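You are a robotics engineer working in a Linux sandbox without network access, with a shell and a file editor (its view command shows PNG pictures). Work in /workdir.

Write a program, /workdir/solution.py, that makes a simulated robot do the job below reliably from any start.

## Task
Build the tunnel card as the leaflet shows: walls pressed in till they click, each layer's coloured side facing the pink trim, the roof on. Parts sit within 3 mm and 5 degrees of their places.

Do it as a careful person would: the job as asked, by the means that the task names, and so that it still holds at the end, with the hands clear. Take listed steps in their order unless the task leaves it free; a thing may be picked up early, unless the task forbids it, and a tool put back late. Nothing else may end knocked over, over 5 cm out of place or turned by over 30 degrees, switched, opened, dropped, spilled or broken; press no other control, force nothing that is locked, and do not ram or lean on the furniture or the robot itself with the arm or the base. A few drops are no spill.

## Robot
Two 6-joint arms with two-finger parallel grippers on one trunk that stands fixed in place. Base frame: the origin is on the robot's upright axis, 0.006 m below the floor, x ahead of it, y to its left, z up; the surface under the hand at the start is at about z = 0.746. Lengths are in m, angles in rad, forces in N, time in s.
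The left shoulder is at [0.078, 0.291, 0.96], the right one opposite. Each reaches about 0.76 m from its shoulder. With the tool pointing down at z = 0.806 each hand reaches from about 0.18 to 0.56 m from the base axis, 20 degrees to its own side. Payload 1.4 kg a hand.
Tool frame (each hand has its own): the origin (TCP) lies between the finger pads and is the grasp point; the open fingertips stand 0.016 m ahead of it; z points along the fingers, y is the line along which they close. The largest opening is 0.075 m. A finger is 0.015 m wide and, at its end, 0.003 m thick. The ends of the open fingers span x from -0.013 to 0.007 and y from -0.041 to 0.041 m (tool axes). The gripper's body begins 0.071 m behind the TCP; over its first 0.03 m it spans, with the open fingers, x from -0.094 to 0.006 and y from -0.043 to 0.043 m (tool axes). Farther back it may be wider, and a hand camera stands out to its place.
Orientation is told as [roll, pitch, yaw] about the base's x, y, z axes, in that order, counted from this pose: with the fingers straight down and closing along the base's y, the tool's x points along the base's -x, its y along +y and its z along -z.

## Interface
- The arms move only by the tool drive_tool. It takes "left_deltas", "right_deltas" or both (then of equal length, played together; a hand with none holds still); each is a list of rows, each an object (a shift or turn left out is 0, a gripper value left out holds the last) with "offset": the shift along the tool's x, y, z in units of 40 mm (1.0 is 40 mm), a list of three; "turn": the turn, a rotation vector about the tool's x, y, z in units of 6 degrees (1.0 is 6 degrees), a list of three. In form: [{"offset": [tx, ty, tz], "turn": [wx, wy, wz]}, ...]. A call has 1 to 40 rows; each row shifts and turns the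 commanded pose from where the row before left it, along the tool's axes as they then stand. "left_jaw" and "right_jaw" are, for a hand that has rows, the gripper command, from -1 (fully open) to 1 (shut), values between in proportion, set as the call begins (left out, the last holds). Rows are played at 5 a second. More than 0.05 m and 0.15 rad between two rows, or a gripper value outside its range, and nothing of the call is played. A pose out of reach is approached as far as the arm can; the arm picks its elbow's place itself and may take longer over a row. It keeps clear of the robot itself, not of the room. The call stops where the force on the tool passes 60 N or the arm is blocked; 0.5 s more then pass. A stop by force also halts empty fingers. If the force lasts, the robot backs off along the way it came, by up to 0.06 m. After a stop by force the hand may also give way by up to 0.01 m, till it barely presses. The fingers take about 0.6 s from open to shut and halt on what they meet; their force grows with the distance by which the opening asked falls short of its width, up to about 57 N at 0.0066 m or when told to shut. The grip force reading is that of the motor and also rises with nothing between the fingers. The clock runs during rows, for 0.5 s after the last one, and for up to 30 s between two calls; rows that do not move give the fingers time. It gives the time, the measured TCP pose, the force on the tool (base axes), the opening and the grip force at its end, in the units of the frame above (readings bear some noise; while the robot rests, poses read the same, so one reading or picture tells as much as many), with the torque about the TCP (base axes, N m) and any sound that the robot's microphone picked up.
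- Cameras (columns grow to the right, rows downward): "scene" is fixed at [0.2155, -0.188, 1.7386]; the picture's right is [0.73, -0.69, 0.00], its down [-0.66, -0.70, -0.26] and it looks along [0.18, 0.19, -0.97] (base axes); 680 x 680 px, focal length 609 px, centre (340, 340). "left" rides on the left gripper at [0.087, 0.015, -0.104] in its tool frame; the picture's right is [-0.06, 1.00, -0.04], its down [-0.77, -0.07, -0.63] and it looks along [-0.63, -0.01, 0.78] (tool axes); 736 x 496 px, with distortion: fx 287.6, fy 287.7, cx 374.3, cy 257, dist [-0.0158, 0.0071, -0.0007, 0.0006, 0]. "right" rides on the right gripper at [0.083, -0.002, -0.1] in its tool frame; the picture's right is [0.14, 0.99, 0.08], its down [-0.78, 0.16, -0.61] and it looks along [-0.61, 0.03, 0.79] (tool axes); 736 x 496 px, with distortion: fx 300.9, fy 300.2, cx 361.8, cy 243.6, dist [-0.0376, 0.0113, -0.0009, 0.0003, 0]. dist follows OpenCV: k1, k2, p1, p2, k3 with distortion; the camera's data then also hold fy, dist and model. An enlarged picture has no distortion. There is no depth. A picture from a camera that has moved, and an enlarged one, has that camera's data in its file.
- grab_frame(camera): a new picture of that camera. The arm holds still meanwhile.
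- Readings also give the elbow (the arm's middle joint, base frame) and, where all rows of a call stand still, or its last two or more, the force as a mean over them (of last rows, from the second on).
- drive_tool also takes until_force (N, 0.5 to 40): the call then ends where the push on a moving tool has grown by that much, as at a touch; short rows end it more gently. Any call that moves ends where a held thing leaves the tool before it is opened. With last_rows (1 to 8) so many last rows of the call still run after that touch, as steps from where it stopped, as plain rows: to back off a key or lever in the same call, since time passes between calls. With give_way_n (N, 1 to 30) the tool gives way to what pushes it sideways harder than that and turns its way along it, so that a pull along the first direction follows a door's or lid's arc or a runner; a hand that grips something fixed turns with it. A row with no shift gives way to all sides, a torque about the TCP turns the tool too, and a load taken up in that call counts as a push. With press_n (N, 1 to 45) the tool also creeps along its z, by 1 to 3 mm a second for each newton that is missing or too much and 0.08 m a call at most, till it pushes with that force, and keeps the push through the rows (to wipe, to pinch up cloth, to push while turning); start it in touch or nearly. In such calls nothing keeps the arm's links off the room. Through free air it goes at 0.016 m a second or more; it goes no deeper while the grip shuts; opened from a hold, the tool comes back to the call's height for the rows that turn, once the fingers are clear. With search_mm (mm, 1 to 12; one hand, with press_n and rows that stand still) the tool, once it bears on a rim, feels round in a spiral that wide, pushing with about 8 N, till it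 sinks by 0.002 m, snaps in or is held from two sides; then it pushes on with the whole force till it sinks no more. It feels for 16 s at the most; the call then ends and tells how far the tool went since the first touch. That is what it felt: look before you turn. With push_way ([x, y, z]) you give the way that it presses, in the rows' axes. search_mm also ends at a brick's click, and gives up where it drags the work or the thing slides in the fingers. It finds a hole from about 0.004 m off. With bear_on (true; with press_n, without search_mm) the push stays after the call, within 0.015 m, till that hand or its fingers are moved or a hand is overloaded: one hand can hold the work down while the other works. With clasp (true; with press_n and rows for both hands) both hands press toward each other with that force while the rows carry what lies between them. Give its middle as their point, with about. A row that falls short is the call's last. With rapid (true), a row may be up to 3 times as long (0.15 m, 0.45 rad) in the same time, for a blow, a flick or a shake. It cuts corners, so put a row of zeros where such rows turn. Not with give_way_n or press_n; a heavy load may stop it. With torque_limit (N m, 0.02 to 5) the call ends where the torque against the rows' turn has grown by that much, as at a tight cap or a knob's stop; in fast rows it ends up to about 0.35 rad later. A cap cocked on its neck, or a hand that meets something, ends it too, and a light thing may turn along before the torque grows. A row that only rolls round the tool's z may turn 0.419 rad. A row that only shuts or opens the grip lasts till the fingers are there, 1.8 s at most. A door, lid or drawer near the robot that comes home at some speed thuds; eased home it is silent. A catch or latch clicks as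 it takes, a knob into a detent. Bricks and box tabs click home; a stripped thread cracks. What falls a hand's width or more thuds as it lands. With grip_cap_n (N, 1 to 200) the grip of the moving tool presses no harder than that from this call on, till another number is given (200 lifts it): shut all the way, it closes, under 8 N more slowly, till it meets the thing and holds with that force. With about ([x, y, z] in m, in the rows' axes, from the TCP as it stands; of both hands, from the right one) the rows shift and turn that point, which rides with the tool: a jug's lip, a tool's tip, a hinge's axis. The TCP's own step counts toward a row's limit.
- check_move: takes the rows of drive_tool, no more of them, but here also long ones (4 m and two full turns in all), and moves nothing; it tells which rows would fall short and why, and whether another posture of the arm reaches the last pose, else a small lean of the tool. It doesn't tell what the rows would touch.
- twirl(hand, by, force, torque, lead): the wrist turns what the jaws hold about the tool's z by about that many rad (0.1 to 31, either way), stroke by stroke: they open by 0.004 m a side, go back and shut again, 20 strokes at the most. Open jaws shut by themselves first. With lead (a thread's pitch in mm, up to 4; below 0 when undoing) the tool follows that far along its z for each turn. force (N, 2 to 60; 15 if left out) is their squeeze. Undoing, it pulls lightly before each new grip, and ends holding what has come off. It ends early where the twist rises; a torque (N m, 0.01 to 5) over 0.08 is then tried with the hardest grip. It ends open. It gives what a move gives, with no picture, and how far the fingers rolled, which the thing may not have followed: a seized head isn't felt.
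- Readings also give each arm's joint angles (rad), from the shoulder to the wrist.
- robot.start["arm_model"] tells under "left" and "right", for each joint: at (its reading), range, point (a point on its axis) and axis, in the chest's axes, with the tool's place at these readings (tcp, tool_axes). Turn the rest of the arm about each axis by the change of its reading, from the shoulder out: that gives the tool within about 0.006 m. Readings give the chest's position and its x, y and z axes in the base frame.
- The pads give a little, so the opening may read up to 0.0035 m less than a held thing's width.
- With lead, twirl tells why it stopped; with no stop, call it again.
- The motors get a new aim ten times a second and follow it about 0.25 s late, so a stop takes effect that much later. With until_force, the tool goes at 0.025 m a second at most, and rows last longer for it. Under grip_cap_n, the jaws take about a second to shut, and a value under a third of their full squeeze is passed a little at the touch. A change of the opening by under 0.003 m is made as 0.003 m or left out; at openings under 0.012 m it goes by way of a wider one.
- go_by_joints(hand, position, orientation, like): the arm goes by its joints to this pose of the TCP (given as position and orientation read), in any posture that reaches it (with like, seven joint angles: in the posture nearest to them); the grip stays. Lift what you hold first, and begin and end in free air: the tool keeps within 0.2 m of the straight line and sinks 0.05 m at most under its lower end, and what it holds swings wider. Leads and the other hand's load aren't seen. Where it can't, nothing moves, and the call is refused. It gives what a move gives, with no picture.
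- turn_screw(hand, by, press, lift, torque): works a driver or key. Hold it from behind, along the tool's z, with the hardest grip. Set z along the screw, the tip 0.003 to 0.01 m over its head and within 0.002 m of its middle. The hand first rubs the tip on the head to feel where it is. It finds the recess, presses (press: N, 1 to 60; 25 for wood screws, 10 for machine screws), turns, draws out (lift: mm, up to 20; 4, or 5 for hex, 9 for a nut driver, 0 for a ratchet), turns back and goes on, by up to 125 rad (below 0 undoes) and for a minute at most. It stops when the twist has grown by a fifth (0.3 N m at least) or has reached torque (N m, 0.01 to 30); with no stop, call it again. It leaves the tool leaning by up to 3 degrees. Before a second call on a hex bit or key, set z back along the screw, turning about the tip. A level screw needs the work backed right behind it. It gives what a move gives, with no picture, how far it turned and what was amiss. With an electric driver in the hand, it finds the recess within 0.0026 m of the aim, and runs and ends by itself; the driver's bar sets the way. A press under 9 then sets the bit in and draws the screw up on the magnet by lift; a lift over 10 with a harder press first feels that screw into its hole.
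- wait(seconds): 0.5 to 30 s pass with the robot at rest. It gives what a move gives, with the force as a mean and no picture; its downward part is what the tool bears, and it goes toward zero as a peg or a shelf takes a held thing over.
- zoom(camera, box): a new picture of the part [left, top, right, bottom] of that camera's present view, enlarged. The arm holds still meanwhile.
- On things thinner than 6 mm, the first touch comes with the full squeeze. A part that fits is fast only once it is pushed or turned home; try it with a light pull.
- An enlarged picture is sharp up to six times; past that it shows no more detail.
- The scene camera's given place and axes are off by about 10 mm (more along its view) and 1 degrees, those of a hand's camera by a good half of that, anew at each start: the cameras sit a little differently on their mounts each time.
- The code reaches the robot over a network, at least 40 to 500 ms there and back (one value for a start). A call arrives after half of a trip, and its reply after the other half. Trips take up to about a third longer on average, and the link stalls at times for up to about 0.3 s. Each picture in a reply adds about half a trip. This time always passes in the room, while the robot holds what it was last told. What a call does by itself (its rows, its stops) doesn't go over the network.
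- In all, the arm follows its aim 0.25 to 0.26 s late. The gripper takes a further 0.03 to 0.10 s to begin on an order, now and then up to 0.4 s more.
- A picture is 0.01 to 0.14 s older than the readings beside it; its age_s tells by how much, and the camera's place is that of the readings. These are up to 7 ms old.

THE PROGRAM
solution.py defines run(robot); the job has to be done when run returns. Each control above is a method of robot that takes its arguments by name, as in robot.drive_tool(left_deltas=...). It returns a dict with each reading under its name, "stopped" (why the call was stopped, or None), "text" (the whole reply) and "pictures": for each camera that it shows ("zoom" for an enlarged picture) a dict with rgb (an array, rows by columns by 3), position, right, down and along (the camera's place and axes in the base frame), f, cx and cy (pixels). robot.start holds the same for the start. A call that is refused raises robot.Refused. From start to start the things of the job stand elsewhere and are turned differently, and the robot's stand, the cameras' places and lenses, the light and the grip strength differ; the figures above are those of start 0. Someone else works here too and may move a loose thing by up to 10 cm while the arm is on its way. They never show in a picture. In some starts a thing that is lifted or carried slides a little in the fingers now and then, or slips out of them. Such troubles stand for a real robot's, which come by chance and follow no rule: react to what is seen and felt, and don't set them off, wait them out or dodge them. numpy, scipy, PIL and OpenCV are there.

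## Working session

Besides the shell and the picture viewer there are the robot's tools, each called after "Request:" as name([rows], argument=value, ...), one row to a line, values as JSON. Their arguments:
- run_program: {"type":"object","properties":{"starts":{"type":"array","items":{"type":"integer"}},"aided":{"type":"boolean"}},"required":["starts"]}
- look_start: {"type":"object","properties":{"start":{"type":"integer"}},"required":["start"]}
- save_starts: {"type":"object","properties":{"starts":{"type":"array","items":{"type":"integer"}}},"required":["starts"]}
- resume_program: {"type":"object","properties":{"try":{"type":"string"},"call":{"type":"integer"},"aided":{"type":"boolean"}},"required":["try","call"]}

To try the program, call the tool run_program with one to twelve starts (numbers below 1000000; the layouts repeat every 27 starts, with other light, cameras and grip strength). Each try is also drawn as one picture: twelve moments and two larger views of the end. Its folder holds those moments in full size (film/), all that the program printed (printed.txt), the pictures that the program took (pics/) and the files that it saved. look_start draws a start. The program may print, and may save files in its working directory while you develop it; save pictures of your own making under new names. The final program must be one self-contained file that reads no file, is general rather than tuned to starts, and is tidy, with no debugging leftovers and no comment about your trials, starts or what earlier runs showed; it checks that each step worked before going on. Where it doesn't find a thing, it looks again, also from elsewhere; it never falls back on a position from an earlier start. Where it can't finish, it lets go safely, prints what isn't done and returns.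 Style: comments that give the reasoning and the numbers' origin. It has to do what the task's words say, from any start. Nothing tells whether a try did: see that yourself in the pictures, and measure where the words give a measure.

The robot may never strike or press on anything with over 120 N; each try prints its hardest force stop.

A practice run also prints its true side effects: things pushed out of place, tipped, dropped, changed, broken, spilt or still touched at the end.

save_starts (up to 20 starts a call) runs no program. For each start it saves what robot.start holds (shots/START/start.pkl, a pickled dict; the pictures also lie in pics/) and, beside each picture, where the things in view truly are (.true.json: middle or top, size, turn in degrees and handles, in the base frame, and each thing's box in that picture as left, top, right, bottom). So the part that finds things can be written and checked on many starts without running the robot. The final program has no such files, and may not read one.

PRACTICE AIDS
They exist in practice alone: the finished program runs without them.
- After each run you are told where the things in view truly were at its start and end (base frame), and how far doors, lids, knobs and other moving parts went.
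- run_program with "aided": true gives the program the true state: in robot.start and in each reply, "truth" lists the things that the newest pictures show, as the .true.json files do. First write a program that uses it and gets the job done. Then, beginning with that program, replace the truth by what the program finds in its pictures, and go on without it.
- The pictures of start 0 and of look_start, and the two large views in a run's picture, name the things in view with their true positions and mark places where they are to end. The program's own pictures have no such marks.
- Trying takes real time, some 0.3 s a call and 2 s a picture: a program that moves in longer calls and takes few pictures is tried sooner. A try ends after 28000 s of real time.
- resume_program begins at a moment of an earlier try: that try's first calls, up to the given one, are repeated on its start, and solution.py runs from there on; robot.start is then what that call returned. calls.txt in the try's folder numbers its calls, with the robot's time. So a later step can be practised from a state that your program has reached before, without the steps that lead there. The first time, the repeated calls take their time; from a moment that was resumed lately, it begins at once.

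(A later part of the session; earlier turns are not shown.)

```bash
cd /workdir && cat src/f_cell.py src/g_find.py
```

```text
class Cell:
    """The robot and what it knows of the board and the things on it."""

    def __init__(self, robot):
        self.robot, self.state = robot, robot.start
        self.random = np.random.default_rng(0)
        # Till it is seen, the board is taken to lie in the middle of both arms' reach.
        self.stand, self.scale = inverse(pose((460, 0, 750))), 0.96
        self.arms = [Arm(self, "left"), Arm(self, "right")]
        self.board = Body(np.eye(4), board_shape(), "board")
        self.base = Body(np.eye(4), base_shape(), "base")
        self.parts, self.clicks = [], 0
        self.sightings = []             # (arm, joint readings, its camera's pose as seen)

    def note(self, reply):
        self.state = reply
        self.clicks += "snap" in reply["text"] or "click" in reply["text"]
        for arm in self.arms:
            if arm.held:
                arm.held.T = arm.tool() @ arm.grip
        return reply

    def other(self, arm):
        return self.arms[arm is self.arms[0]]

    def bodies(self):
        return [self.board, self.base] + self.parts

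    def built(self):
        return [part for part in self.parts if part.placed]

    def seat(self, part):
        """Where the part is to end. Layers and roof go in at the walls' tops, which may lean."""
        T = self.base.T @ part.place
        walls = [wall for wall in self.built() if wall.kind == "wall"]
        if part.kind == "wall" or len(walls) < 2:
            return T
        left, right = (carry(inverse(self.base.T) @ wall.T, WALL_HEIGHT * UP) for wall in walls)
        x, y = (left + right)[:2] / 2 - (SLOT_X, 0)
        return stepped(T, (x, y, 0, 0, 0, (right[0] - left[0]) / (2 * SLOT_Y)))

    # ----- learning the arms' errors

    def calibrate(self):
        """Fit the board's place, the kit's size and both arms' errors to all sightings."""
        # How large each may be: the board lies level; the joints' zeros are off by degrees.
        arm_slack = [3, 3, 3, .006, .006, .006, .02, .02, .02, .05, .05, .05,
                     1e-6, .001, .001, .004, .004, 1e-6, 1, 1, 1, .005, .005, .005]
        slack = np.r_[0.05, 300, 300, 30, 0.002, 0.002, 0.3, arm_slack, arm_slack]
        noise = np.array([0.6, 0.6, 0.6, 0.003, 0.003, 0.003])
        for _ in range(2):
            J, misses = (np.array(x) / noise[:, None] for x in
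                         zip(*(self.sighting_error(*s) for s in self.sightings)))
            level = Rotation.from_matrix(self.stand[:3, :3]).as_rotvec()[:2]
            now = np.r_[self.scale - 0.96, 0, 0, self.stand[2, 3] + 750, level, 0,
                        np.ravel([arm.errors for arm in self.arms])]
            weight = np.ones(len(J))
            for _ in range(4):
                A, b = (J * weight[:, None, None]).reshape(-1, len(slack)), misses.ravel()
                step = np.linalg.solve(A.T @ J.reshape(A.shape) + np.diag(slack ** -2),
                                       A.T @ b - now / slack ** 2)
                weight = 1 / (1 + ((misses[..., 0] - J @ step) ** 2).mean(1) / 4)
            self.scale += step[0]
            self.stand = stepped(np.eye(4), step[1:7]) @ self.stand
            for arm, change in zip(self.arms, step[7:].reshape(2, 4, 6)):
                arm.errors += change

    def sighting_error(self, arm, q, camera):
        """How the modelled tool moves with each unknown, and how far it is from the seen one."""
        foot = arm.foot()
        T, pivots, axes, loads = arm.chain(q + arm.joint_errors(q))
        T, pivots, axes = stepped(foot @ T, arm.errors[3]), carry(foot, pivots), axes @ foot[:3, :3].T
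        joints = np.r_[np.cross(axes, T[:3, 3] - pivots).T, axes.T]
        own = np.c_[motion(foot @ pose((60, 300 * arm.side, 960)), T[:3, 3]),
                    joints, joints * loads, motion(T, T[:3, 3])]
        J = np.c_[np.r_[-camera[:3, 3], 0, 0, 0], motion(np.eye(4), T[:3, 3]),
                  own * (arm is self.arms[0]), own * (arm is self.arms[1])]
        step = step_between(T, scaled(camera, self.scale) @ inverse(arm.mount))
        return J, (step.reshape(2, 3) @ T[:3, :3].T).reshape(6, 1)

    def learn(self, arm, view):
        """Take in where a picture has shown the arm's camera to be."""
        q = arm.solve(arm.reading())[0]
        self.sightings = [s for s in self.sightings
                          if s[0] is not arm or np.abs(s[1] - q).max() > 0.05]
        self.sightings.append((arm, q, view.T))
        kept = self.other(arm).camera()
        self.calibrate()
        self.pin(arm, view.T)
        if self.other(arm).sighted():
            self.pin(self.other(arm), kept)

    def pin(self, arm, camera):
        arm.rest = np.zeros(6)
        seen = scaled(camera, self.scale) @ inverse(arm.mount)
        arm.rest = step_between(scaled(arm.tool(), self.scale), seen)

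    # ----- pictures

    def photograph(self, camera, T, points=None):
        """A picture from a camera that is at T; enlarged, if it need only show these points."""
        if points is None:
            view = View(T, self.robot.grab_frame(camera=camera)["pictures"][camera])
        else:
            whole = View(T, self.robot.start["pictures"][camera])
            uv = np.clip(whole.project(carry(inverse(T), points)), 0, whole.size)
            half = whole.size / 2 * np.clip(((np.ptp(uv, axis=0) + 20) / whole.size).max(), 0.2, 1)
            middle = np.clip((uv.min(0) + uv.max(0)) / 2, half, whole.size - half)
            box = [int(v) for v in (*(middle - half), *(middle + half))]
            view = View(T, self.robot.zoom(camera=camera, box=box)["pictures"]["zoom"])
        for arm in self.arms:
            view.cover(*arm.balls())
        return view

    def find_board(self, view, mm, degrees):
        """Place a camera whose pose is only roughly known. Gives the share of edges found."""
        start, results = view.T, [(0, view.T)]
        while len(results) < 7 and results[-1][0] < 0.8:
            view.T = start
            place_by_colour(view, self.bodies(), mm, degrees, self.random)
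            view.expect(view.T, 20, 5)
            found = fit([view], self.bodies(), [self.board, self.base], [view], (9, 6, 4, 2.5, 1.5))
            results.append((found[self.board], view.T))
        found, view.T = max(results, key=lambda result: result[0])
        return found

    def glance(self, arm):
        """A picture from a hand, with its camera placed by the board in it."""
        view = self.photograph(arm.name, arm.camera())
        view.expect(view.T, 2, 0.5)
        found = arm.sighted() and fit([view], self.bodies(), [self.board], [view])[self.board]
        if found < 0.62:
            LOG('  wide', found)  # DEV
            near, view.T = (found, view.T), arm.camera()
            slack = (10, 2) if arm.sighted() else ((25, 25, 15), 3) if self.sightings \
                else ((45, 70, 20), (3, 3, 6))
            found, view.T = max(near, (self.find_board(view, *slack), view.T), key=lambda r: r[0])
        LOG('glance', arm.name, found, step_between(arm.camera(), view.T) / [1, 1, 1, DEG, DEG, DEG], self.scale)  # DEV
        # A true fit finds over 0.7 of the edges; one that is a grid square off, under 0.56.
        if found > 0.55:
            self.learn(arm, view)
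        else:
            view.T = arm.camera()
        return view

    def calibrate_mount(self, arm):
        """The camera's given place is some millimetres off; the fingers in its picture tell how."""
        view = View(np.eye(4), self.robot.grab_frame(camera=arm.name)["pictures"][arm.name])
        fingers = Body(np.eye(4), finger_shape(arm.opening()))
        fingers.expect(inverse(arm.mount), 6, 0.6)
        search(fingers, [view], [], self.random)
        found = fit([view], [], [fingers], [fingers], (4, 3, 2, 1.5))[fingers]
        LOG('mount', arm.name, found, step_between(fingers.expected, fingers.T) / [1, 1, 1, DEG, DEG, DEG])  # DEV
        if found > 0.75:
            arm.mount = inverse(fingers.T)
        return found > 0.75

    # ----- keeping clear

    def clearance(self, arm, T, opening=None, ignore=(), beside=None, grip=None):
        """The least gap between the hand at T, with what it holds, and all else. The other arm,
        given as balls, is kept 15 mm farther off than things are."""
        centres, radii = arm.balls(T, opening)
        if grip is not None:
            part, G = grip
            hull = carry(T @ G, part.shape.hull)
            centres, radii = np.r_[centres, hull], np.r_[radii, np.zeros(len(hull))]
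            ignore = (*ignore, part)
        x, z = centres[:, 0], centres[:, 2]
        # The leaflet stands at least 15 mm behind the board and leans back by over 25 degrees.
        gaps = [z - radii, (165 - x) * 0.9 + z * 0.42 - radii]
        for body in self.bodies():
            if body not in ignore:
                p, boxes = carry(inverse(body.T), centres)[:, None], body.shape.boxes
                outside = np.maximum(np.maximum(boxes[:, :3] - p, p - boxes[:, 3:]), 0)
                gaps.append(np.sqrt((outside ** 2).sum(2).min(1)) - radii)
        if beside is not None:
            gaps.append((cdist(centres, beside[0]) - beside[1]).min(1) - radii - 15)
        return np.min(gaps)

    def travel(self, arm, goal, opening=None):
        """Move to a pose by a way that is in reach and clear of everything."""
        start, beside = arm.tool(), self.other(arm).balls()
        grip = (arm.held, arm.grip) if arm.held else None
        widths = [arm.opening()] + ([] if opening is None else [opening])

        def room(T):
            return min(self.clearance(arm, T, w, beside=beside, grip=grip) for w in widths)

        # Less than the gap asked for is kept only close to an end that itself has less.
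        ends = [(T[:3, 3], room(T), arm.joints_for(T)[1]) for T in (start, goal)]

        def free(A, B, keep):
            for T in between(A, B, 10):
                need = min(keep, *(gap - 1 + keep / 100 * np.linalg.norm(T[:3, 3] - p)
                                   for p, gap, _ in ends))
                if arm.joints_for(T)[1] < min(4, *(e[2] - 1 for e in ends)) or room(T) < need:
                    return False
            return True

        for keep, way in self.ways(arm, start, goal):
            if all(free(A, B, keep) for A, B in zip([start] + way, way + [goal])):
                LOG('travel', arm.name, keep, len(way), goal[:3, 3])  # DEV
                return arm.move(*way, goal, pace=18 if arm.held else 30, opening=opening)
        raise Trouble(f"no free way for the {arm.name} arm")

    def ways(self, arm, start, goal):
        """The gap to keep and the poses to pass: none, then over the top, then ever wider
        detours. The wider gap allows for a part that slides down in the fingers."""
        for keep in (24, 12):
            yield keep, []
            for back, up in product((0, 40, 80), (0, 20, 45, 80, 120)):
                z = max(start[2, 3], goal[2, 3]) + up
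                yield keep, [shifted(T, (-back, 0, z - T[2, 3])) for T in (start, goal)]
        q = (arm.joints_for(start)[0] + arm.joints_for(goal)[0]) / 2
        middle = scaled(arm.foot() @ arm.chain(q)[0], 1 / self.scale)
        for spread in np.linspace(0, 1, 150):
            a, b, c = self.random.normal((-30, 20 * arm.side, 50), 50, (3, 3)) * spread
            yield 12, [shifted(start, a * [0.4, 0.4, 1]), shifted(middle, 1.5 * b),
                       shifted(goal, c * [0.4, 0.4, 1])]


# ---------------------------------------------------------------------------------------------
# Finding the board and the parts
# ---------------------------------------------------------------------------------------------

def viewpoint(arm, target, distance, tilt, towards):
    """The tool pose from which the target is seen 20 degrees off the fingers' direction, that
    is in the middle of the half of the picture that the fingers leave free."""
    T = pose(turn=pointing(tilt, towards))
    sight = T[:3, :3] @ (-np.sin(20 * DEG), 0, np.cos(20 * DEG))
    return shifted(T, np.array(target) - distance * sight - arm.camera(T)[:3, 3])


def look_from(cell, arm, target, distance, tilt, towards, room=25):
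    """Go to the free viewpoint nearest to the one wished for, and take a picture."""
    beside = cell.other(arm).balls()
    changes = cell.random.normal(size=(400, 3)) * np.linspace(0, 3, 400)[:, None]
    for change in sorted(changes, key=np.linalg.norm):
        # From more than 70 degrees to the side the layers are seen only edge on.
        wish = (distance, tilt, towards) + change * (25, 8, 12)
        T = viewpoint(arm, target, *wish[:2], np.clip(wish[2], -70, 70))
        if arm.joints_for(T)[1] > 12 and cell.clearance(arm, T, 75, beside=beside) > room:
            cell.travel(arm, T, 75)
            return cell.glance(arm)
    raise Trouble(f"no viewpoint for the {arm.name} arm")


def park(cell, arm):
    """Draw the arm back to its own side, out of the other one's way."""
    T = pose((270, 300 * arm.side, 990), pointing(10, -30 * arm.side))
    cell.travel(arm, scaled(arm.foot() @ T, 1 / cell.scale))


class Part(Body):
    """A part to be built in. place: its pose on the base. rim: how far above that place its foot
    meets the rim that it has to pass. turns: the turns that leave it looking the same."""

    def __init__(self, kind, name, stand, place):
        shape, grasps, self.rim, self.play = {
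            "wall": (wall_shape(), wall_grasps(), BASE_TOP - SLOT_FLOOR, (0.5, 0.5)),
            "layer": (layer_shape(None), layer_grasps(), SLOT_FLOOR + WALL_HEIGHT - BASE_TOP, (0.45, 1.2)),
            "roof": (roof_shape(), roof_grasps(), ROOF_POCKET, (0.6, 0.6))}[kind]
        super().__init__(pose(stand), shape, name)
        self.kind, self.grasps, self.place, self.placed = kind, grasps, pose(place), False
        self.turns = [np.eye(4)] + [HALF_TURN] * (kind != "layer")


def survey(cell):
    """Look at each half of the board from several sides. This also shows how the arms err."""
    walls = [Part("wall", name, (*stand, 0), (SLOT_X, SLOT_Y * np.sign(stand[1]), SLOT_FLOOR))
             for name, stand in zip(("left wall", "right wall"), WALL_STANDS)]
    layers = [Part("layer", "layer", (*stand, 0), (SLOT_X, 0, BASE_TOP)) for stand in LAYER_STANDS]
    roof = Part("roof", "roof", ROOF_STAND, (SLOT_X, 0, SLOT_FLOOR + WALL_HEIGHT - ROOF_POCKET))
    cell.parts = walls + layers + [roof]
    views = {}
    for arm in cell.arms:
        cell.calibrate_mount(arm)
        park(cell, arm)
    for arm in cell.arms:
        s = arm.side
        views[s] = [look_from(cell, arm, (x, y * s, 0), distance, tilt, towards * s, room)
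                    for x, y, distance, tilt, towards, room in
                    ((-20, 80, 430, 15, -30, 110), (0, 200, 380, 5, 0, 90), (0, 30, 360, 25, -70, 70),
                     (0, 280, 350, 20, 20, 60), (40, 200, 340, 15, -45, 50))]
        park(cell, arm)
    for part in cell.parts:
        seen = views[np.sign(part.T[1, 3])]
        if part.kind == "layer":
            still_there(cell, part, seen)
        else:
            hunt(part, seen[1:], cell.bodies(), *all_round([part.T], 50, 48 if part is roof else 18))
    # Light and cameras shift the colours, so the five are matched with the leaflet as a whole.
    faces = {layer: face_colour(cell, layer, views[1] + views[-1]) for layer in layers}
    layers = max(permutations(layers), key=lambda order: sum(
        unit(faces[layer]) @ unit(colour) for layer, (_, _, colour) in zip(order, LAYERS)))
    for groove, (layer, (name, window, _)) in enumerate(zip(layers, LAYERS)):
        LOG('colour', name, faces[layer], layer.T[:2, 3])  # DEV
        layer.name, layer.shape = name + " layer", layer_shape(window)
        layer.place[0, 3] += GROOVE_PITCH * (2 - groove)
    cell.parts = [*walls, *layers, roof]
    SNAP('survey', views[1] + views[-1], cell.bodies())  # DEV


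def face_colour(cell, layer, views):
    """The colour of the band above the layer's window, on the side towards the robot."""
    points = carry(layer.T, list(product([-1.6], range(-50, 51, 4), (82, 85))))
    samples = [np.ones((1, 3))]
    for view in views:
        at, eye = view.pixel(view.project(carry(inverse(view.T), points))), view.T[:3, 3]
        facing = unit(points - eye) @ layer.T[:3, 0] > 0.25
        samples.append(view.rgb[at][facing & ~hidden(points, eye, cell.bodies()) & (view.usable[at] > 0)])
    return np.median(np.vstack(samples), axis=0)


def still_there(cell, part, views):
    """Measure a part anew where it was last seen at rest. A layer may lean in its stand."""
    if part.kind == "layer":
        part.expect(part.T, (0.4, 1.5, 0.3), (0.2, 2, 0.3))
    else:
        part.expect(part.T, (1.5, 1.5, 0.4), (0.5, 0.5, 1))
    found = locate(part, views, cell.bodies(), cell.random)
    SNAP('there ' + part.name, views, cell.bodies())  # DEV
    return found > 0.55


def measure_tunnel(cell, views):
    """Find where the base has crept or been pushed to, with all that is built on it."""
    base, shape = cell.base, Shape()
    shape.edges, shape.boxes = list(base.shape.edges), list(base.shape.boxes)
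    for part in cell.built():
        place = np.tile(part.place[:3, 3], 2)
        shape.boxes += list(part.shape.boxes + place)
        if part.kind == "wall":
            shape.edges += list(part.shape.edges + np.r_[place, np.zeros(8)])
    tunnel = Body(base.T, shape.done(), "tunnel")
    bodies = [cell.board, tunnel] + [part for part in cell.parts if not part.placed]
    tunnel.expect(levelled(base.T), (2, 2, 0.2), (0.1, 0.1, 1))
    if locate(tunnel, views, bodies, cell.random, 0.72) < 0.5 \
            and hunt(tunnel, views, bodies, *all_round([levelled(base.T)], 100, 30)) < 0.5:
        SNAP('no tunnel', views, cell.bodies())  # DEV
        raise Trouble("the base is not to be seen")
    moved = tunnel.T @ inverse(base.T)
    for body in [base] + cell.built():
        body.T = moved @ body.T


def levelled(T):
    """The nearest pose that lies flat on the board."""
    return pose(T[:3, 3] * [1, 1, 0], UP * np.arctan2(T[1, 0], T[0, 0]))


def refine(cell, views, part):
    """Adjust cameras, base, walls and this part together: how they lie to each other then
    comes out to about 0.2 mm, better than where any of them is."""
    walls = [wall for wall in cell.built() if wall.kind == "wall"]
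    cell.base.expect(levelled(cell.base.T), (2, 2, 0.2), (0.1, 0.1, 1))
    for wall in walls:
        wall.expect(cell.seat(wall), 0.3, 0.3)
    for view in views:
        view.expect(view.T, 1, 0.3)
    things = [cell.base, *walls, part]
    return fit(views, cell.bodies(), [cell.board] + things, views + things, (4, 2.5, 1.5))[part]
```

```bash
cd /workdir && cat src/h_plan.py src/i_job.py
```

```text
# ---------------------------------------------------------------------------------------------
# Choosing grasps. The board lies at the edge of the arms' reach, so the tool has to be tilted,
# and a part that one hand can take may have to be put in by the other.
# ---------------------------------------------------------------------------------------------

# T: the tool in the part's axes. width: what lies between the fingers. cost: how much worse than
# an upright grasp at the middle it is; costs are added up over a plan.
Grasp = namedtuple("Grasp", "T width cost")
HALF_TURN = pose(turn=UP * np.pi)


def wall_grasps():
    return [Grasp(pose((x, 0, 86), pointing(tilt, 0)), 12, tilt / 10 - x / 8)
            for tilt in range(0, 66, 5) for x in (-2, -12)]


def layer_grasps():
    """By the band above the window, with the tool tilted within the layer's plane."""
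    return [Grasp(pose((0, y * side, 81), pointing(tilt, -90 * side)), 3,
                  abs(tilt) / 20 + (y / 35) ** 2 + (tilt < 0))
            for side in (1, -1) for tilt in range(-50, 75, 8) for y in range(-45, 46, 15)
            if y * tilt >= 0]


def roof_grasps():
    """Across its width; or, where that is out of reach, by an end, with a finger in the window."""
    across = [Grasp(pose((0, y * side, z), pointing(tilt, -90 * side)), 59,
                    abs(tilt) / 20 + (y / 40) ** 2 + (z - 11) / 2 + (tilt < 0))
              for side in (1, -1) for tilt in range(-32, 57, 8) for y in range(-60, 61, 20)
              for z in (11, 13) if y * tilt >= 0]
    ends = [Grasp(pose((-tilt / 3, y, z), pointing(tilt, 0)), 25, 5 + tilt / 20 + (z - 11) / 2)
            for y in (-62.5, 62.5) for tilt in range(0, 49, 8) for z in (13, 18)]
    return across + ends


def gape(grasp):
    """The opening with which to come at a part."""
    return min(grasp.width + 20, 75)


def effort(cell, arm, poses, opening, **others):
    """A cost that grows as reach or room get tight at any of these tool poses."""
    reach = min(arm.joints_for(T)[1] for T in poses)
    if reach < 3:
        return np.inf
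    room = min(cell.clearance(arm, T, opening, **others) for T in poses)
    return 40 / reach + 8 / room if room > 1.2 else np.inf


def approach(T):
    """From where the hand comes to a grasp: half from above, half along its fingers."""
    return shifted(T, 30 * (UP - T[:3, 2]))


def ways_to_take(cell, part):
    """Cost, arm, grasp, tool pose and the part's pose for each way to take the part."""
    ways = []
    for skew in (0, 1, 7, 13, 19, 25) if part.kind == "layer" else (0,):
        for arm, grasp, turn in product(cell.arms, part.grasps, part.turns):
            T = part.T @ turn @ grasp.T
            if skew:
                # Out of reach as it stands. Its stand lets a layer lean by 2.5 degrees, and a
                # light grip that comes at it askew turns it square once it is lifted clear.
                T = turned(pose(part.T[:3, 3], (0, -2.5 * DEG, 0)) @ grasp.T,
                           UP * skew * arm.side * DEG)
            cost = effort(cell, arm, [T, shifted(T, 24 * UP), approach(T)], gape(grasp))
            ways.append((cost + skew / 2 + 2 * (skew > 0), arm, grasp, T, part.T @ turn))
        if sum(way[0] < 8 + skew / 2 for way in ways) >= 4:
            break
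    return [way for way in ways if way[0] < np.inf]


def effort_to_put(cell, arm, part, grasp):
    """From above its opening down to its seat or, for a layer, to where it may jam."""
    poses = [shifted(cell.seat(part), height * UP) @ grasp.T
             for height in (part.rim + 16, max(part.rim - 45, 0))]
    return effort(cell, arm, poses, grasp.width + 8, ignore=[part]) + grasp.cost


def meeting_place(cell, part, giver, given, taker, grasp):
    """A pose of the part, in free air, at which one hand can take it from the other."""
    beside = giver.hand(given.T, given.width + 12)
    centres, radii = taker.hand(grasp.T, gape(grasp))
    if (cdist(centres, beside[0]) - beside[1] - radii[:, None]).min() < 8:
        return None
    places = []
    for step in cell.random.normal((-70, 0, 150, 0, -0.2, 0), (60, 70, 25, .2, .25, .25), (150, 6)):
        P = pose(step[:3], step[3:])
        reach = min(arm.joints_for(T)[1] for arm, g in ((giver, given), (taker, grasp))
                    for T in (P @ g.T, approach(P @ g.T)))
        places.append((min(reach, 40) - 20 * np.linalg.norm(step[3:]), P))
    for merit, P in sorted(places, key=lambda place: -place[0])[:30]:
        if merit > 5 and min(cell.clearance(arm, P @ g.T, gape(g), grip=(part, inverse(g.T)))
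                             for arm, g in ((giver, given), (taker, grasp))) > 25:
            return P
    return None


def plan(cell, part):
    """The best way to take the part, and a handover (pose, new grasp) if it needs one."""
    takes = ways_to_take(cell, part)
    plans = [(way[0] + effort_to_put(cell, way[1], part, way[2]), way, None) for way in takes]
    if min([cost for cost, _, _ in plans], default=np.inf) > 14:
        puts = [(effort_to_put(cell, arm, part, grasp), arm, grasp)
                for arm, grasp in product(cell.arms, part.grasps)]
        plans += [(way[0] + way[2].cost / 2 + cost + 6, way, grasp)
                  for way in takes for cost, arm, grasp in puts if arm is not way[1]]
    for cost, way, grasp in sorted(plans, key=lambda entry: entry[0]):
        if cost == np.inf:
            break
        arm = way[1]
        place = None if grasp is None else meeting_place(cell, part, arm, way[2], cell.other(arm), grasp)
        if grasp is None or place is not None:
            LOG('plan', part.name, cost, arm.name, GR(way[2].T), 'skew', SIX(way[3] @ inverse(way[4] @ way[2].T))[3:], *(('HAND', GR(grasp.T), SIX(place)) if grasp else ()))  # DEV
            return way[1:], grasp and (place, grasp)
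    raise Trouble(f"the {part.name} can't be taken where it is")


# ---------------------------------------------------------------------------------------------
# Handling the parts
# ---------------------------------------------------------------------------------------------

def hold(arm, part, grasp):
    """Note that the fingers have shut on the part, which squares it between them."""
    slip = step_between(part.T @ grasp.T, arm.tool()) * [1, 0, 1, 0, 1, 0]
    arm.held, arm.width, arm.grip = part, grasp.width, inverse(stepped(grasp.T, slip))
    part.T = arm.tool() @ arm.grip


def gripping(arm):
    """The pads give, so the opening reads up to a millimetre or two less than the part is wide."""
    width = arm.width * arm.cell.scale
    return max(width - 3.5, 0.9) < arm.opening() < width + 2


def check_hold(arm):
    if not gripping(arm):
        raise Trouble(f"the {arm.held.name} is not in the fingers")


def take(cell, part, arm, grasp, T, P):
    """Take the part, which lies at P, with the tool at T, and lift it clear of its stand."""
    part.T, offset = P, inverse(P) @ T
    cell.travel(arm, approach(T), gape(grasp))
    if not still_there(cell, part, [cell.glance(arm)]):
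        raise Trouble(f"the {part.name} has been moved")
    T = part.T @ offset
    arm.move(shifted(T, 0.6 * (approach(T) - T)[:3, 3]), T, pace=8)
    arm.settle(T)
    askew = not np.allclose(offset, grasp.T, atol=0.01)
    arm.set_jaws(0, grip_cap_n=10 if askew else 200)
    LOG('closed', arm.opening(), SIX(inverse(T) @ arm.tool()))  # DEV
    hold(arm, part, grasp)
    arm.move(shifted(T, 24 * UP), pace=6)
    if askew:
        arm.set_jaws(0, grip_cap_n=200)
    check_hold(arm)


def let_go(arm):
    """Open a little, draw the fingers off and open wide."""
    arm.held = None
    arm.set_jaws(min(arm.width + 8, 75))
    arm.move(shifted(arm.tool(), 12 * UP), approach(arm.tool()), pace=8)


def watch(cell, arm, views):
    """Measure in pictures from both hands where the held part and the tunnel are."""
    part = arm.held
    check_hold(arm)
    measure_tunnel(cell, list(views.values()))
    # A held part can slide and swivel between the pads. Mostly it stays flat against them, but
    # a layer may also hang bent by some degrees.
    for mm, degrees, searches in (((4, 0.5, 5), (0.4, 2, 0.4), 2), ((6, 0.7, 7), (3, 4, 3), 6)):
        part.expect(arm.tool() @ arm.grip, mm, degrees, inverse(arm.grip))
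        if locate(part, list(views.values()), cell.bodies(), cell.random, 0.72, searches) > 0.66:
            break
    found = refine(cell, list(views.values()), part)
    for each, view in views.items():
        cell.pin(each, view.T)
    LOG('watch', part.name, found, SIX(inverse(mouth(cell, part)) @ part.T), 'slid', SIX(inverse(arm.tool() @ arm.grip) @ part.T), 'base', SIX(cell.base.T)[[0, 1, 5]])  # DEV
    SNAP('watch ' + part.name, views.values(), cell.bodies())  # DEV
    return found > 0.55


def close_ups(cell, part):
    """Enlarged pictures of the held part and what is under it, from hands that have moved
    little since they last saw the board."""
    zone = carry(part.T, np.r_[part.shape.hull, part.shape.hull - 22 * UP])
    views = {arm: cell.photograph(arm.name, arm.camera(), zone) for arm in cell.arms}
    for arm, view in views.items():
        view.expect(view.T, 0.7, 0.25)
        fit([view], cell.bodies(), [cell.board, cell.base, *cell.built()[:2]], [view])
        cell.pin(arm, view.T)
    return views


def remeasure_grip(cell, arm, views):
    if not watch(cell, arm, views):
        raise Trouble(f"the {arm.held.name} is not to be seen in the fingers")
    arm.grip = inverse(arm.tool()) @ arm.held.T


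def hand_over(cell, giver, place, grasp):
    part, taker = giver.held, cell.other(giver)
    cell.travel(giver, place @ inverse(giver.grip))
    view = look_from(cell, taker, carry(place, 50 * UP), 300, 35, -55 * taker.side)
    remeasure_grip(cell, giver, {taker: view, giver: cell.glance(giver)})
    T = part.T @ grasp.T
    cell.travel(taker, approach(T), gape(grasp))
    cell.glance(taker)
    taker.move(T, pace=8)
    taker.settle(T)
    taker.set_jaws(0, grip_cap_n=200)
    hold(taker, part, grasp)
    check_hold(taker)
    let_go(giver)
    check_hold(taker)
    park(cell, giver)
    return taker


def mouth(cell, part):
    """The pose at which the part's foot is just about to enter its slot, grooves or pockets."""
    return shifted(cell.seat(part), part.rim * UP)


def steer(arm, goal, down, gain, pace=4):
    """Lower the held part, and take away a share of its error beside the goal's upright line.
    Gives its new step from the goal."""
    off = step_between(goal, arm.tool() @ arm.grip)
    off = np.r_[off[:2] * (1 - gain), off[2] - down, off[3:] * (1 - gain)]
    arm.move(stepped(goal, off) @ inverse(arm.grip), pace=pace, nudge=True)
    check_hold(arm)
    return step_between(goal, arm.held.T)


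def foot_errors(part, off):
    """How far a small step takes each point of the part's foot."""
    return off[:3] + np.cross(off[3:], part.shape.hull[part.shape.hull[:, 2] == 0])


def entered(cell, part):
    """Whether all of the part's foot lies below the rim, and in the right opening."""
    errors = foot_errors(part, step_between(mouth(cell, part), part.T))
    return errors[:, 2].max() < -2 and np.abs(errors[:, :2]).max() < 3


def peck(arm, goal):
    """Lower the part in small steps, steering it over its opening. The joints stick and slip by
    about as much as the parts have play, so it may land on the rim. Then it lags behind or,
    if it is a layer, bows and skids aside, and the push is taken off it again."""
    part, waited = arm.held, 0
    off = step_between(goal, part.T)
    aim = off[2]
    while off[2] > (-6 if part.kind == "layer" else -3.5):
        miss = (np.abs(foot_errors(part, off)).max(0)[:2] / part.play).max()
        wait = miss > 1 + max(off[2] - 2, 0) and off[2] > 0.8 and waited < 5
        down = 0 if wait else max(1.6, off[2] - 4)
        off = steer(arm, goal, down, 0.7 if off[2] > 0.3 else 0.2)
        aim, waited = off[2] if off[2] > 1.2 else aim - down, waited + wait
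        LOG('  peck', round(aim, 1), off / [1, 1, 1, DEG, DEG, DEG], arm.cell.state[arm.name + '_force'])  # DEV
        if (aim < -3 and off[2] - aim > 3.5) or (off[2] < 0 and abs(off[0]) > 2.3) \
                or arm.cell.state[arm.name + "_force"][2] > 9:
            return arm.move(shifted(goal, (off[2] + 1) * UP) @ inverse(arm.grip), pace=4)


def thread(cell, arm):
    """Bring the held part over its place and start it in. After a miss it is lifted off again:
    rubbing it about on the rim would only drag the loose base along."""
    part, observer = arm.held, cell.other(arm)

    def over(height):
        return shifted(mouth(cell, part), height * UP) @ inverse(arm.grip)

    for _ in range(3):
        height = next((h for h in (28, 22) if arm.joints_for(over(h))[1] > 3), 16)
        cell.travel(arm, over(height))
        check_hold(arm)
        target = mouth(cell, part)[:3, 3] * [1, 1, 0.8] + 15 * UP
        view = look_from(cell, observer, target, 280, 35, 55 * arm.side)
        remeasure_grip(cell, arm, {observer: view, arm: cell.glance(arm)})
        if np.linalg.norm(step_between(mouth(cell, part), part.T)[:2]) < 15:
            break
        park(cell, observer)
    for attempt in range(12):
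        arm.move(over(7), pace=5)
        remeasure_grip(cell, arm, close_ups(cell, part))
        # If the pictures mislead by a few tenths, aiming a little beside the mark makes up for it.
        scatter = cell.random.normal(size=6) * min(attempt, 6) * [0.08, 0.08, 0, 0, 0, 0.001]
        peck(arm, stepped(mouth(cell, part), scatter))
        if entered(cell, part) and watch(cell, arm, close_ups(cell, part)) and entered(cell, part):
            LOG('IN', part.name, attempt)  # DEV
            return
        arm.move(shifted(arm.tool(), 8 * UP), pace=5, nudge=True)
    raise Trouble(f"the {part.name} did not go in")


def press(cell, arm, part, T):
    """With the tool stopped at T, push ever harder: a wall till it clicks (push fits take 38 N at
    most), a layer lightly. If the fingers slide or the part gives way, that is the end of it."""
    force, clicks, strayed = 0, cell.clicks, 0
    while cell.clicks == clicks and force < (45 if part.kind == "wall" else 6) and strayed < 12:
        force += 3
        strayed = arm.bear_down(T, part.T[:3, 3] if arm.held else carry(T, 16 * UP),
                                (force - 1.5, force))
        LOG('  press', force, strayed, cell.state[arm.name + '_force'])  # DEV
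    arm.bear_down(T, T[:3, 3], np.linspace(force, 0, 8)[1:])
    LOG('PRESSED', part.name, force, strayed, cell.clicks - clicks)  # DEV


def push_on_top(cell, arm, part):
    """Press a part that the fingers can't hold well enough with their shut tips."""
    T = part.T @ inverse(arm.grip)
    while cell.clearance(arm, T, 0) < 0:
        T = shifted(T, UP)
    cell.travel(arm, shifted(T, 12 * UP), 0)
    arm.settle(shifted(T, 3 * UP))
    press(cell, arm, part, shifted(T, (cell.seat(part) - part.T)[2, 3] * UP))
    arm.move(shifted(T, 12 * UP), approach(T), pace=8)


def loosen(cell, arm, part):
    """A layer that has cocked jams like a drawer, and pushing only buckles it. So it is taken
    again, raised a little, set straight and let go."""
    grasp = Grasp(inverse(arm.grip), arm.width, 0)
    T = part.T @ grasp.T
    arm.move(approach(T), opening=gape(grasp))
    arm.move(T, pace=6)
    arm.settle(T)
    arm.set_jaws(0)
    hold(arm, part, grasp)
    check_hold(arm)
    off = step_between(cell.seat(part), part.T)
    goal = stepped(cell.seat(part), cell.random.normal(size=6) * [0.3, 0.3, 0, 0.003, 0, 0.003])
    arm.move(shifted(goal, min(off[2] + 6, part.rim - 6) * UP) @ inverse(arm.grip), pace=3, nudge=True)
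    steer(arm, goal, 0, 0.7)
    LOG('LOOSEN', part.name, SIX(inverse(cell.seat(part)) @ part.T))  # DEV
    let_go(arm)


def height_left(cell, part):
    """See how far above its seat a part that was let go has come to rest."""
    views = [cell.glance(arm) for arm in cell.arms]
    part.T = cell.seat(part)
    measure_tunnel(cell, views)
    starts = [stepped(cell.seat(part), (0, 0, z, 0, 0, 0)) for z in range(0, part.rim + 4, 8)]
    part.expect(starts[0], (0.7, 0.7, 2), 0.7)
    home = locate(part, views, cell.bodies(), cell.random, 0.72), part.T
    if hunt(part, views, cell.bodies(), starts, list(product((-2, 0, 2), (-2, 0, 2), range(-4, 5)))) \
            < home[0] + 0.03:
        part.T = home[1]
    views = list(close_ups(cell, part).values())
    part.expect(part.T, (0.7, 1, 1.5), 1)
    locate(part, views, cell.bodies(), cell.random, 0.8)
    found = refine(cell, views, part)
    off = step_between(cell.base.T @ part.place, part.T)
    LOG('PLACED', part.name, found, off / [1, 1, 1, DEG, DEG, DEG], 'base', SIX(cell.base.T)[[0, 1, 5]], home[0], face_colour(cell, part, views))  # DEV
    SNAP('placed ' + part.name, views, cell.bodies())  # DEV
    if found < 0.5 or not entered(cell, part):
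        raise Trouble(f"the {part.name} is not in its place")
    return off[2]


def put_in(cell, arm):
    part, clicks = arm.held, cell.clicks
    thread(cell, arm)
    # A layer rubs and catches as long as the stiff hand holds it; let go, it slides down by itself.
    if part.kind == "wall":
        press(cell, arm, part, shifted(cell.seat(part), UP) @ inverse(arm.grip))
    elif part.kind == "roof":
        arm.move(cell.seat(part) @ inverse(arm.grip), pace=2, nudge=True)
    let_go(arm)
    for _ in range(8):
        # A click may go unheard, but it also shows: before it, a wall stands 1.4 mm higher.
        if height_left(cell, part) < (0.6 if part.kind == "wall" and cell.clicks == clicks else 1.6):
            part.placed = True
            return
        if part.kind == "roof":
            break
        if part.kind == "layer" and \
                cell.clearance(arm, part.T @ inverse(arm.grip), 23, ignore=[part]) > 1:
            loosen(cell, arm, part)
        else:
            push_on_top(cell, arm, part)
    raise Trouble(f"the {part.name} does not go home")


def install(cell, part):
    arm = next((arm for arm in cell.arms if arm.held), None)
    if arm is None:
        way, handover = plan(cell, part)
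        arm = way[0]
        park(cell, cell.other(arm))
        take(cell, part, *way)
        if handover:
            arm = hand_over(cell, arm, *handover)
    put_in(cell, arm)


def recover(cell, part):
    """After a mishap: get the hands clear and see where the part is now."""
    for arm in cell.arms:
        if arm.held and not gripping(arm):
            let_go(arm)
        elif arm.held:
            depth = -step_between(mouth(cell, part), part.T)[2]
            arm.move(shifted(arm.tool(), max(depth + 10, 0) * UP), pace=6)
    for arm in cell.arms:
        if not arm.held:
            park(cell, arm)
    if not any(arm.held for arm in cell.arms):
        cell.robot.grab_frame(camera="scene")  # DEV
        if part.T[2, 3] > 12: raise ValueError('dropped')  # DEV
        x, y = part.T[:2, 3]
        arm = cell.arms[int(y < 0)]
        views = [look_from(cell, arm, (x, y, 0), 360, tilt, towards * arm.side, 70)
                 for tilt, towards in ((5, 0), (20, 20), (20, -50))]
        part.T = shifted(levelled(part.T), 8 * UP * (part.kind == "roof"))
        found = hunt(part, views, cell.bodies(), *all_round([part.T], 100, 48))
        SNAP('hunted ' + part.name, views, cell.bodies())  # DEV
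        if found < 0.55:
            raise Trouble(f"the {part.name} is not to be found")


def build(cell):
    survey(cell)
    for part in cell.parts:
        for attempt in range(3):
            try:
                install(cell, part)
                break
            except Trouble as trouble:
                LOG('TROUBLE', trouble)  # DEV
                print(trouble)
                recover(cell, part)
        else:
            raise Trouble("gave up")
    for arm in cell.arms:
        park(cell, arm)


def run(robot):
    robot = Spy(robot)  # DEV
    cell = Cell(robot)
    DEV['cell'] = cell  # DEV
    try:
        build(cell)
    except Exception:
        LOG(traceback.format_exc()); print(traceback.format_exc()[-200:])  # DEV
```

```bash
cd /workdir && cat build.py; ls dev; cat dev/resume.py; cat dev/xh.py; cat dev/ed.py; cat sl.sh lg.sh; cat dev/sum.py; ls runs | tail -30
```

```text
import sys,re,glob
# build.py final | dev [extra files]
mode=sys.argv[1]; files=sorted(glob.glob('/workdir/src/*.py')); s=''
for f in files:
    s+=open(f).read()
    if f.endswith('a_base.py') and mode!='final': s+=open('/workdir/dev/log.py').read()
if mode=='final': s=''.join(l for l in s.splitlines(True) if not l.rstrip().endswith('# DEV'))
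for f in sys.argv[2:]: s+='\n'+open(f).read()
open('/workdir/solution.py' if mode!='lib' else '/workdir/dev/lib.py','w').write(s); compile(s,'solution.py','exec')
aik.py
common.py
crop.py
dims.py
downs.py
e.py
e1.py
e2.py
ed.py
exp_head.py
fake.py
help.py
kin.py
lag.py
lib.py
log.py
m.png
pics.py
plot.py
replay.py
resume.py
snap.py
stiff.py
stiff2.py
sum.py
t1.py
t2.py
tr.py
truth.py
x1.py
x2.py
x3.py
xh.py
# resume.py RUN CALL exp.py : solution.py = dev build + state before call CALL+1 + exp.py's trial(cell)
from snap import *
import base64,zlib,truth
run=rundir(sys.argv[1]); call=int(sys.argv[2]); s=dict(records(run+'/states.pkl'))[call]
pics={c:load(run+'/pics/000_%s.png'%c) for c in ('left','right','scene')}
for d in pics.values(): d['rgb']=d['rgb']*0
blob=base64.b64encode(zlib.compress(pickle.dumps((s,pics,truth.start(0)['arm_model'])))).decode()
open('/tmp/res.py','w').write(open(sys.argv[3]).read()+'''
def run(robot):
    import base64, zlib
    s, pics, model = pickle.loads(zlib.decompress(base64.b64decode("%s")))
    robot = Spy(robot); robot.start = dict(robot.start, pictures=pics, arm_model=model); DEV['calls'] = %d
    cell = DEV['cell'] = Cell(robot); RESTORE(cell, s)
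    try: trial(cell)
    except Exception: LOG(traceback.format_exc()); print(traceback.format_exc()[-300:])
'''%(blob,call))
subprocess.run(['python3','/workdir/build.py','dev','/tmp/res.py'])
def tz(cell, part):
    t = cell.state.get('truth', []); t = t['things'] if isinstance(t, dict) else t
    return [([round(v * 1000) for v in x['centre']], x['tilt']) for x in t if part.name[:4] in x['name'] and 'layer' in x['name']]
def sub(p,old,new,cnt=1):
    p='/workdir/src/'+p; s=open(p).read(); assert old in s,(p,old); open(p,'w').write(s.replace(old,new,cnt))
def cut(p,a,b,new):
    p='/workdir/src/'+p; s=open(p).read(); i=s.index(a); j=s.index(b,i+1) if b else len(s); open(p,'w').write(s[:i]+new+s[j:])
#!/bin/bash
/workdir/lg.sh $1 ${2:-0} ${3:-9999} "${4:-travel|locate}" | cut -d' ' -f1,3- | sed -E 's/([0-9]\.[0-9])[0-9]( |$|\])/\1\2/g; s/[][(),]//g'
#!/bin/bash
# lg.sh RUN [from to] [extra filter]
f=$(ls -d /workdir/runs/${1/_/_start})/log.txt
awk -v a=${2:-0} -v b=${3:-99999} '$1>=a && $1<=b' $f | grep -v -E "${4:-travel|hunt|glance|locate|peck|down|press|colour|mount}" | sed -E 's/ +/ /g; s/\[ /[/g; s/ \]/]/g' | cut -c1-200
# sum.py 018 : one block per start
import sys,glob,re
for d in sorted(glob.glob('/workdir/runs/%s*'%(sys.argv[1].replace('_','_start'))),key=lambda d:int(d.split('start')[1])):
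    out=[]
    try: L=open(d+'/log.txt').read().split('\n')
    except FileNotFoundError: continue
    for l in L:
        w=l.replace('[',' ').replace(']',' ').split()
        if len(w)<4: continue
        n=w[3][:3]
        if w[2]=='IN': out.append(n+':'+w[-1])
        elif w[2]=='CAUGHT': out.append('caught%.0f'%float(w[-1]))
        elif w[2]=='TROUBLE': out.append('!%s<%s>'%(w[0],' '.join(w[4:11])))
        elif w[2]=='wide' and w[3]!='False': out.append('wide%s(%s)'%(w[0],w[3]))
        elif w[2]=='watch':
            i=w.index('slid'); v=[float(x) for x in w[i+1:i+7]]; f=float(w[i-7])
            if sum(x*x for x in v[:3])>7 or max(map(abs,v[3:]))>1.5 or f<.66: out.append('w%s(%.2f %s)'%(w[0],f,' '.join('%.0f'%x for x in v)))
        elif w[2]=='PLACED':
            i=w.index('base'); f=float(w[i-7]); v=[float(x) for x in w[i-6:i]]
            if f<.66 or max(map(abs,v))>1.2: out.append('p%s(%.2f %s)'%(w[0],f,' '.join('%.1f'%x for x in v)))
        elif w[2]=='PRESSED': out.append('P%s/%.0f/%s'%(w[-3],float(w[-2]),w[-1]))
        elif w[2]=='LOOSEN': out.append('loosen')
        elif w[2]=='Traceback': out.append('EXC'+w[0])
        elif 'thud' in l: out.append('thud'+w[0])
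    print(d.split('start')[1],*out)
015_start0
016_start0
017_start0
018_start0
018_start11
018_start14
018_start18
018_start3
018_start7
018_start8
018_start9
019_start18
020_start8
021_start0
022_start0
023_start0
024_start0
025_start7
026_start0
027_start7
028_start10
028_start12
028_start13
028_start15
028_start17
028_start19
028_start20
028_start21
029_start18
030_start0
```

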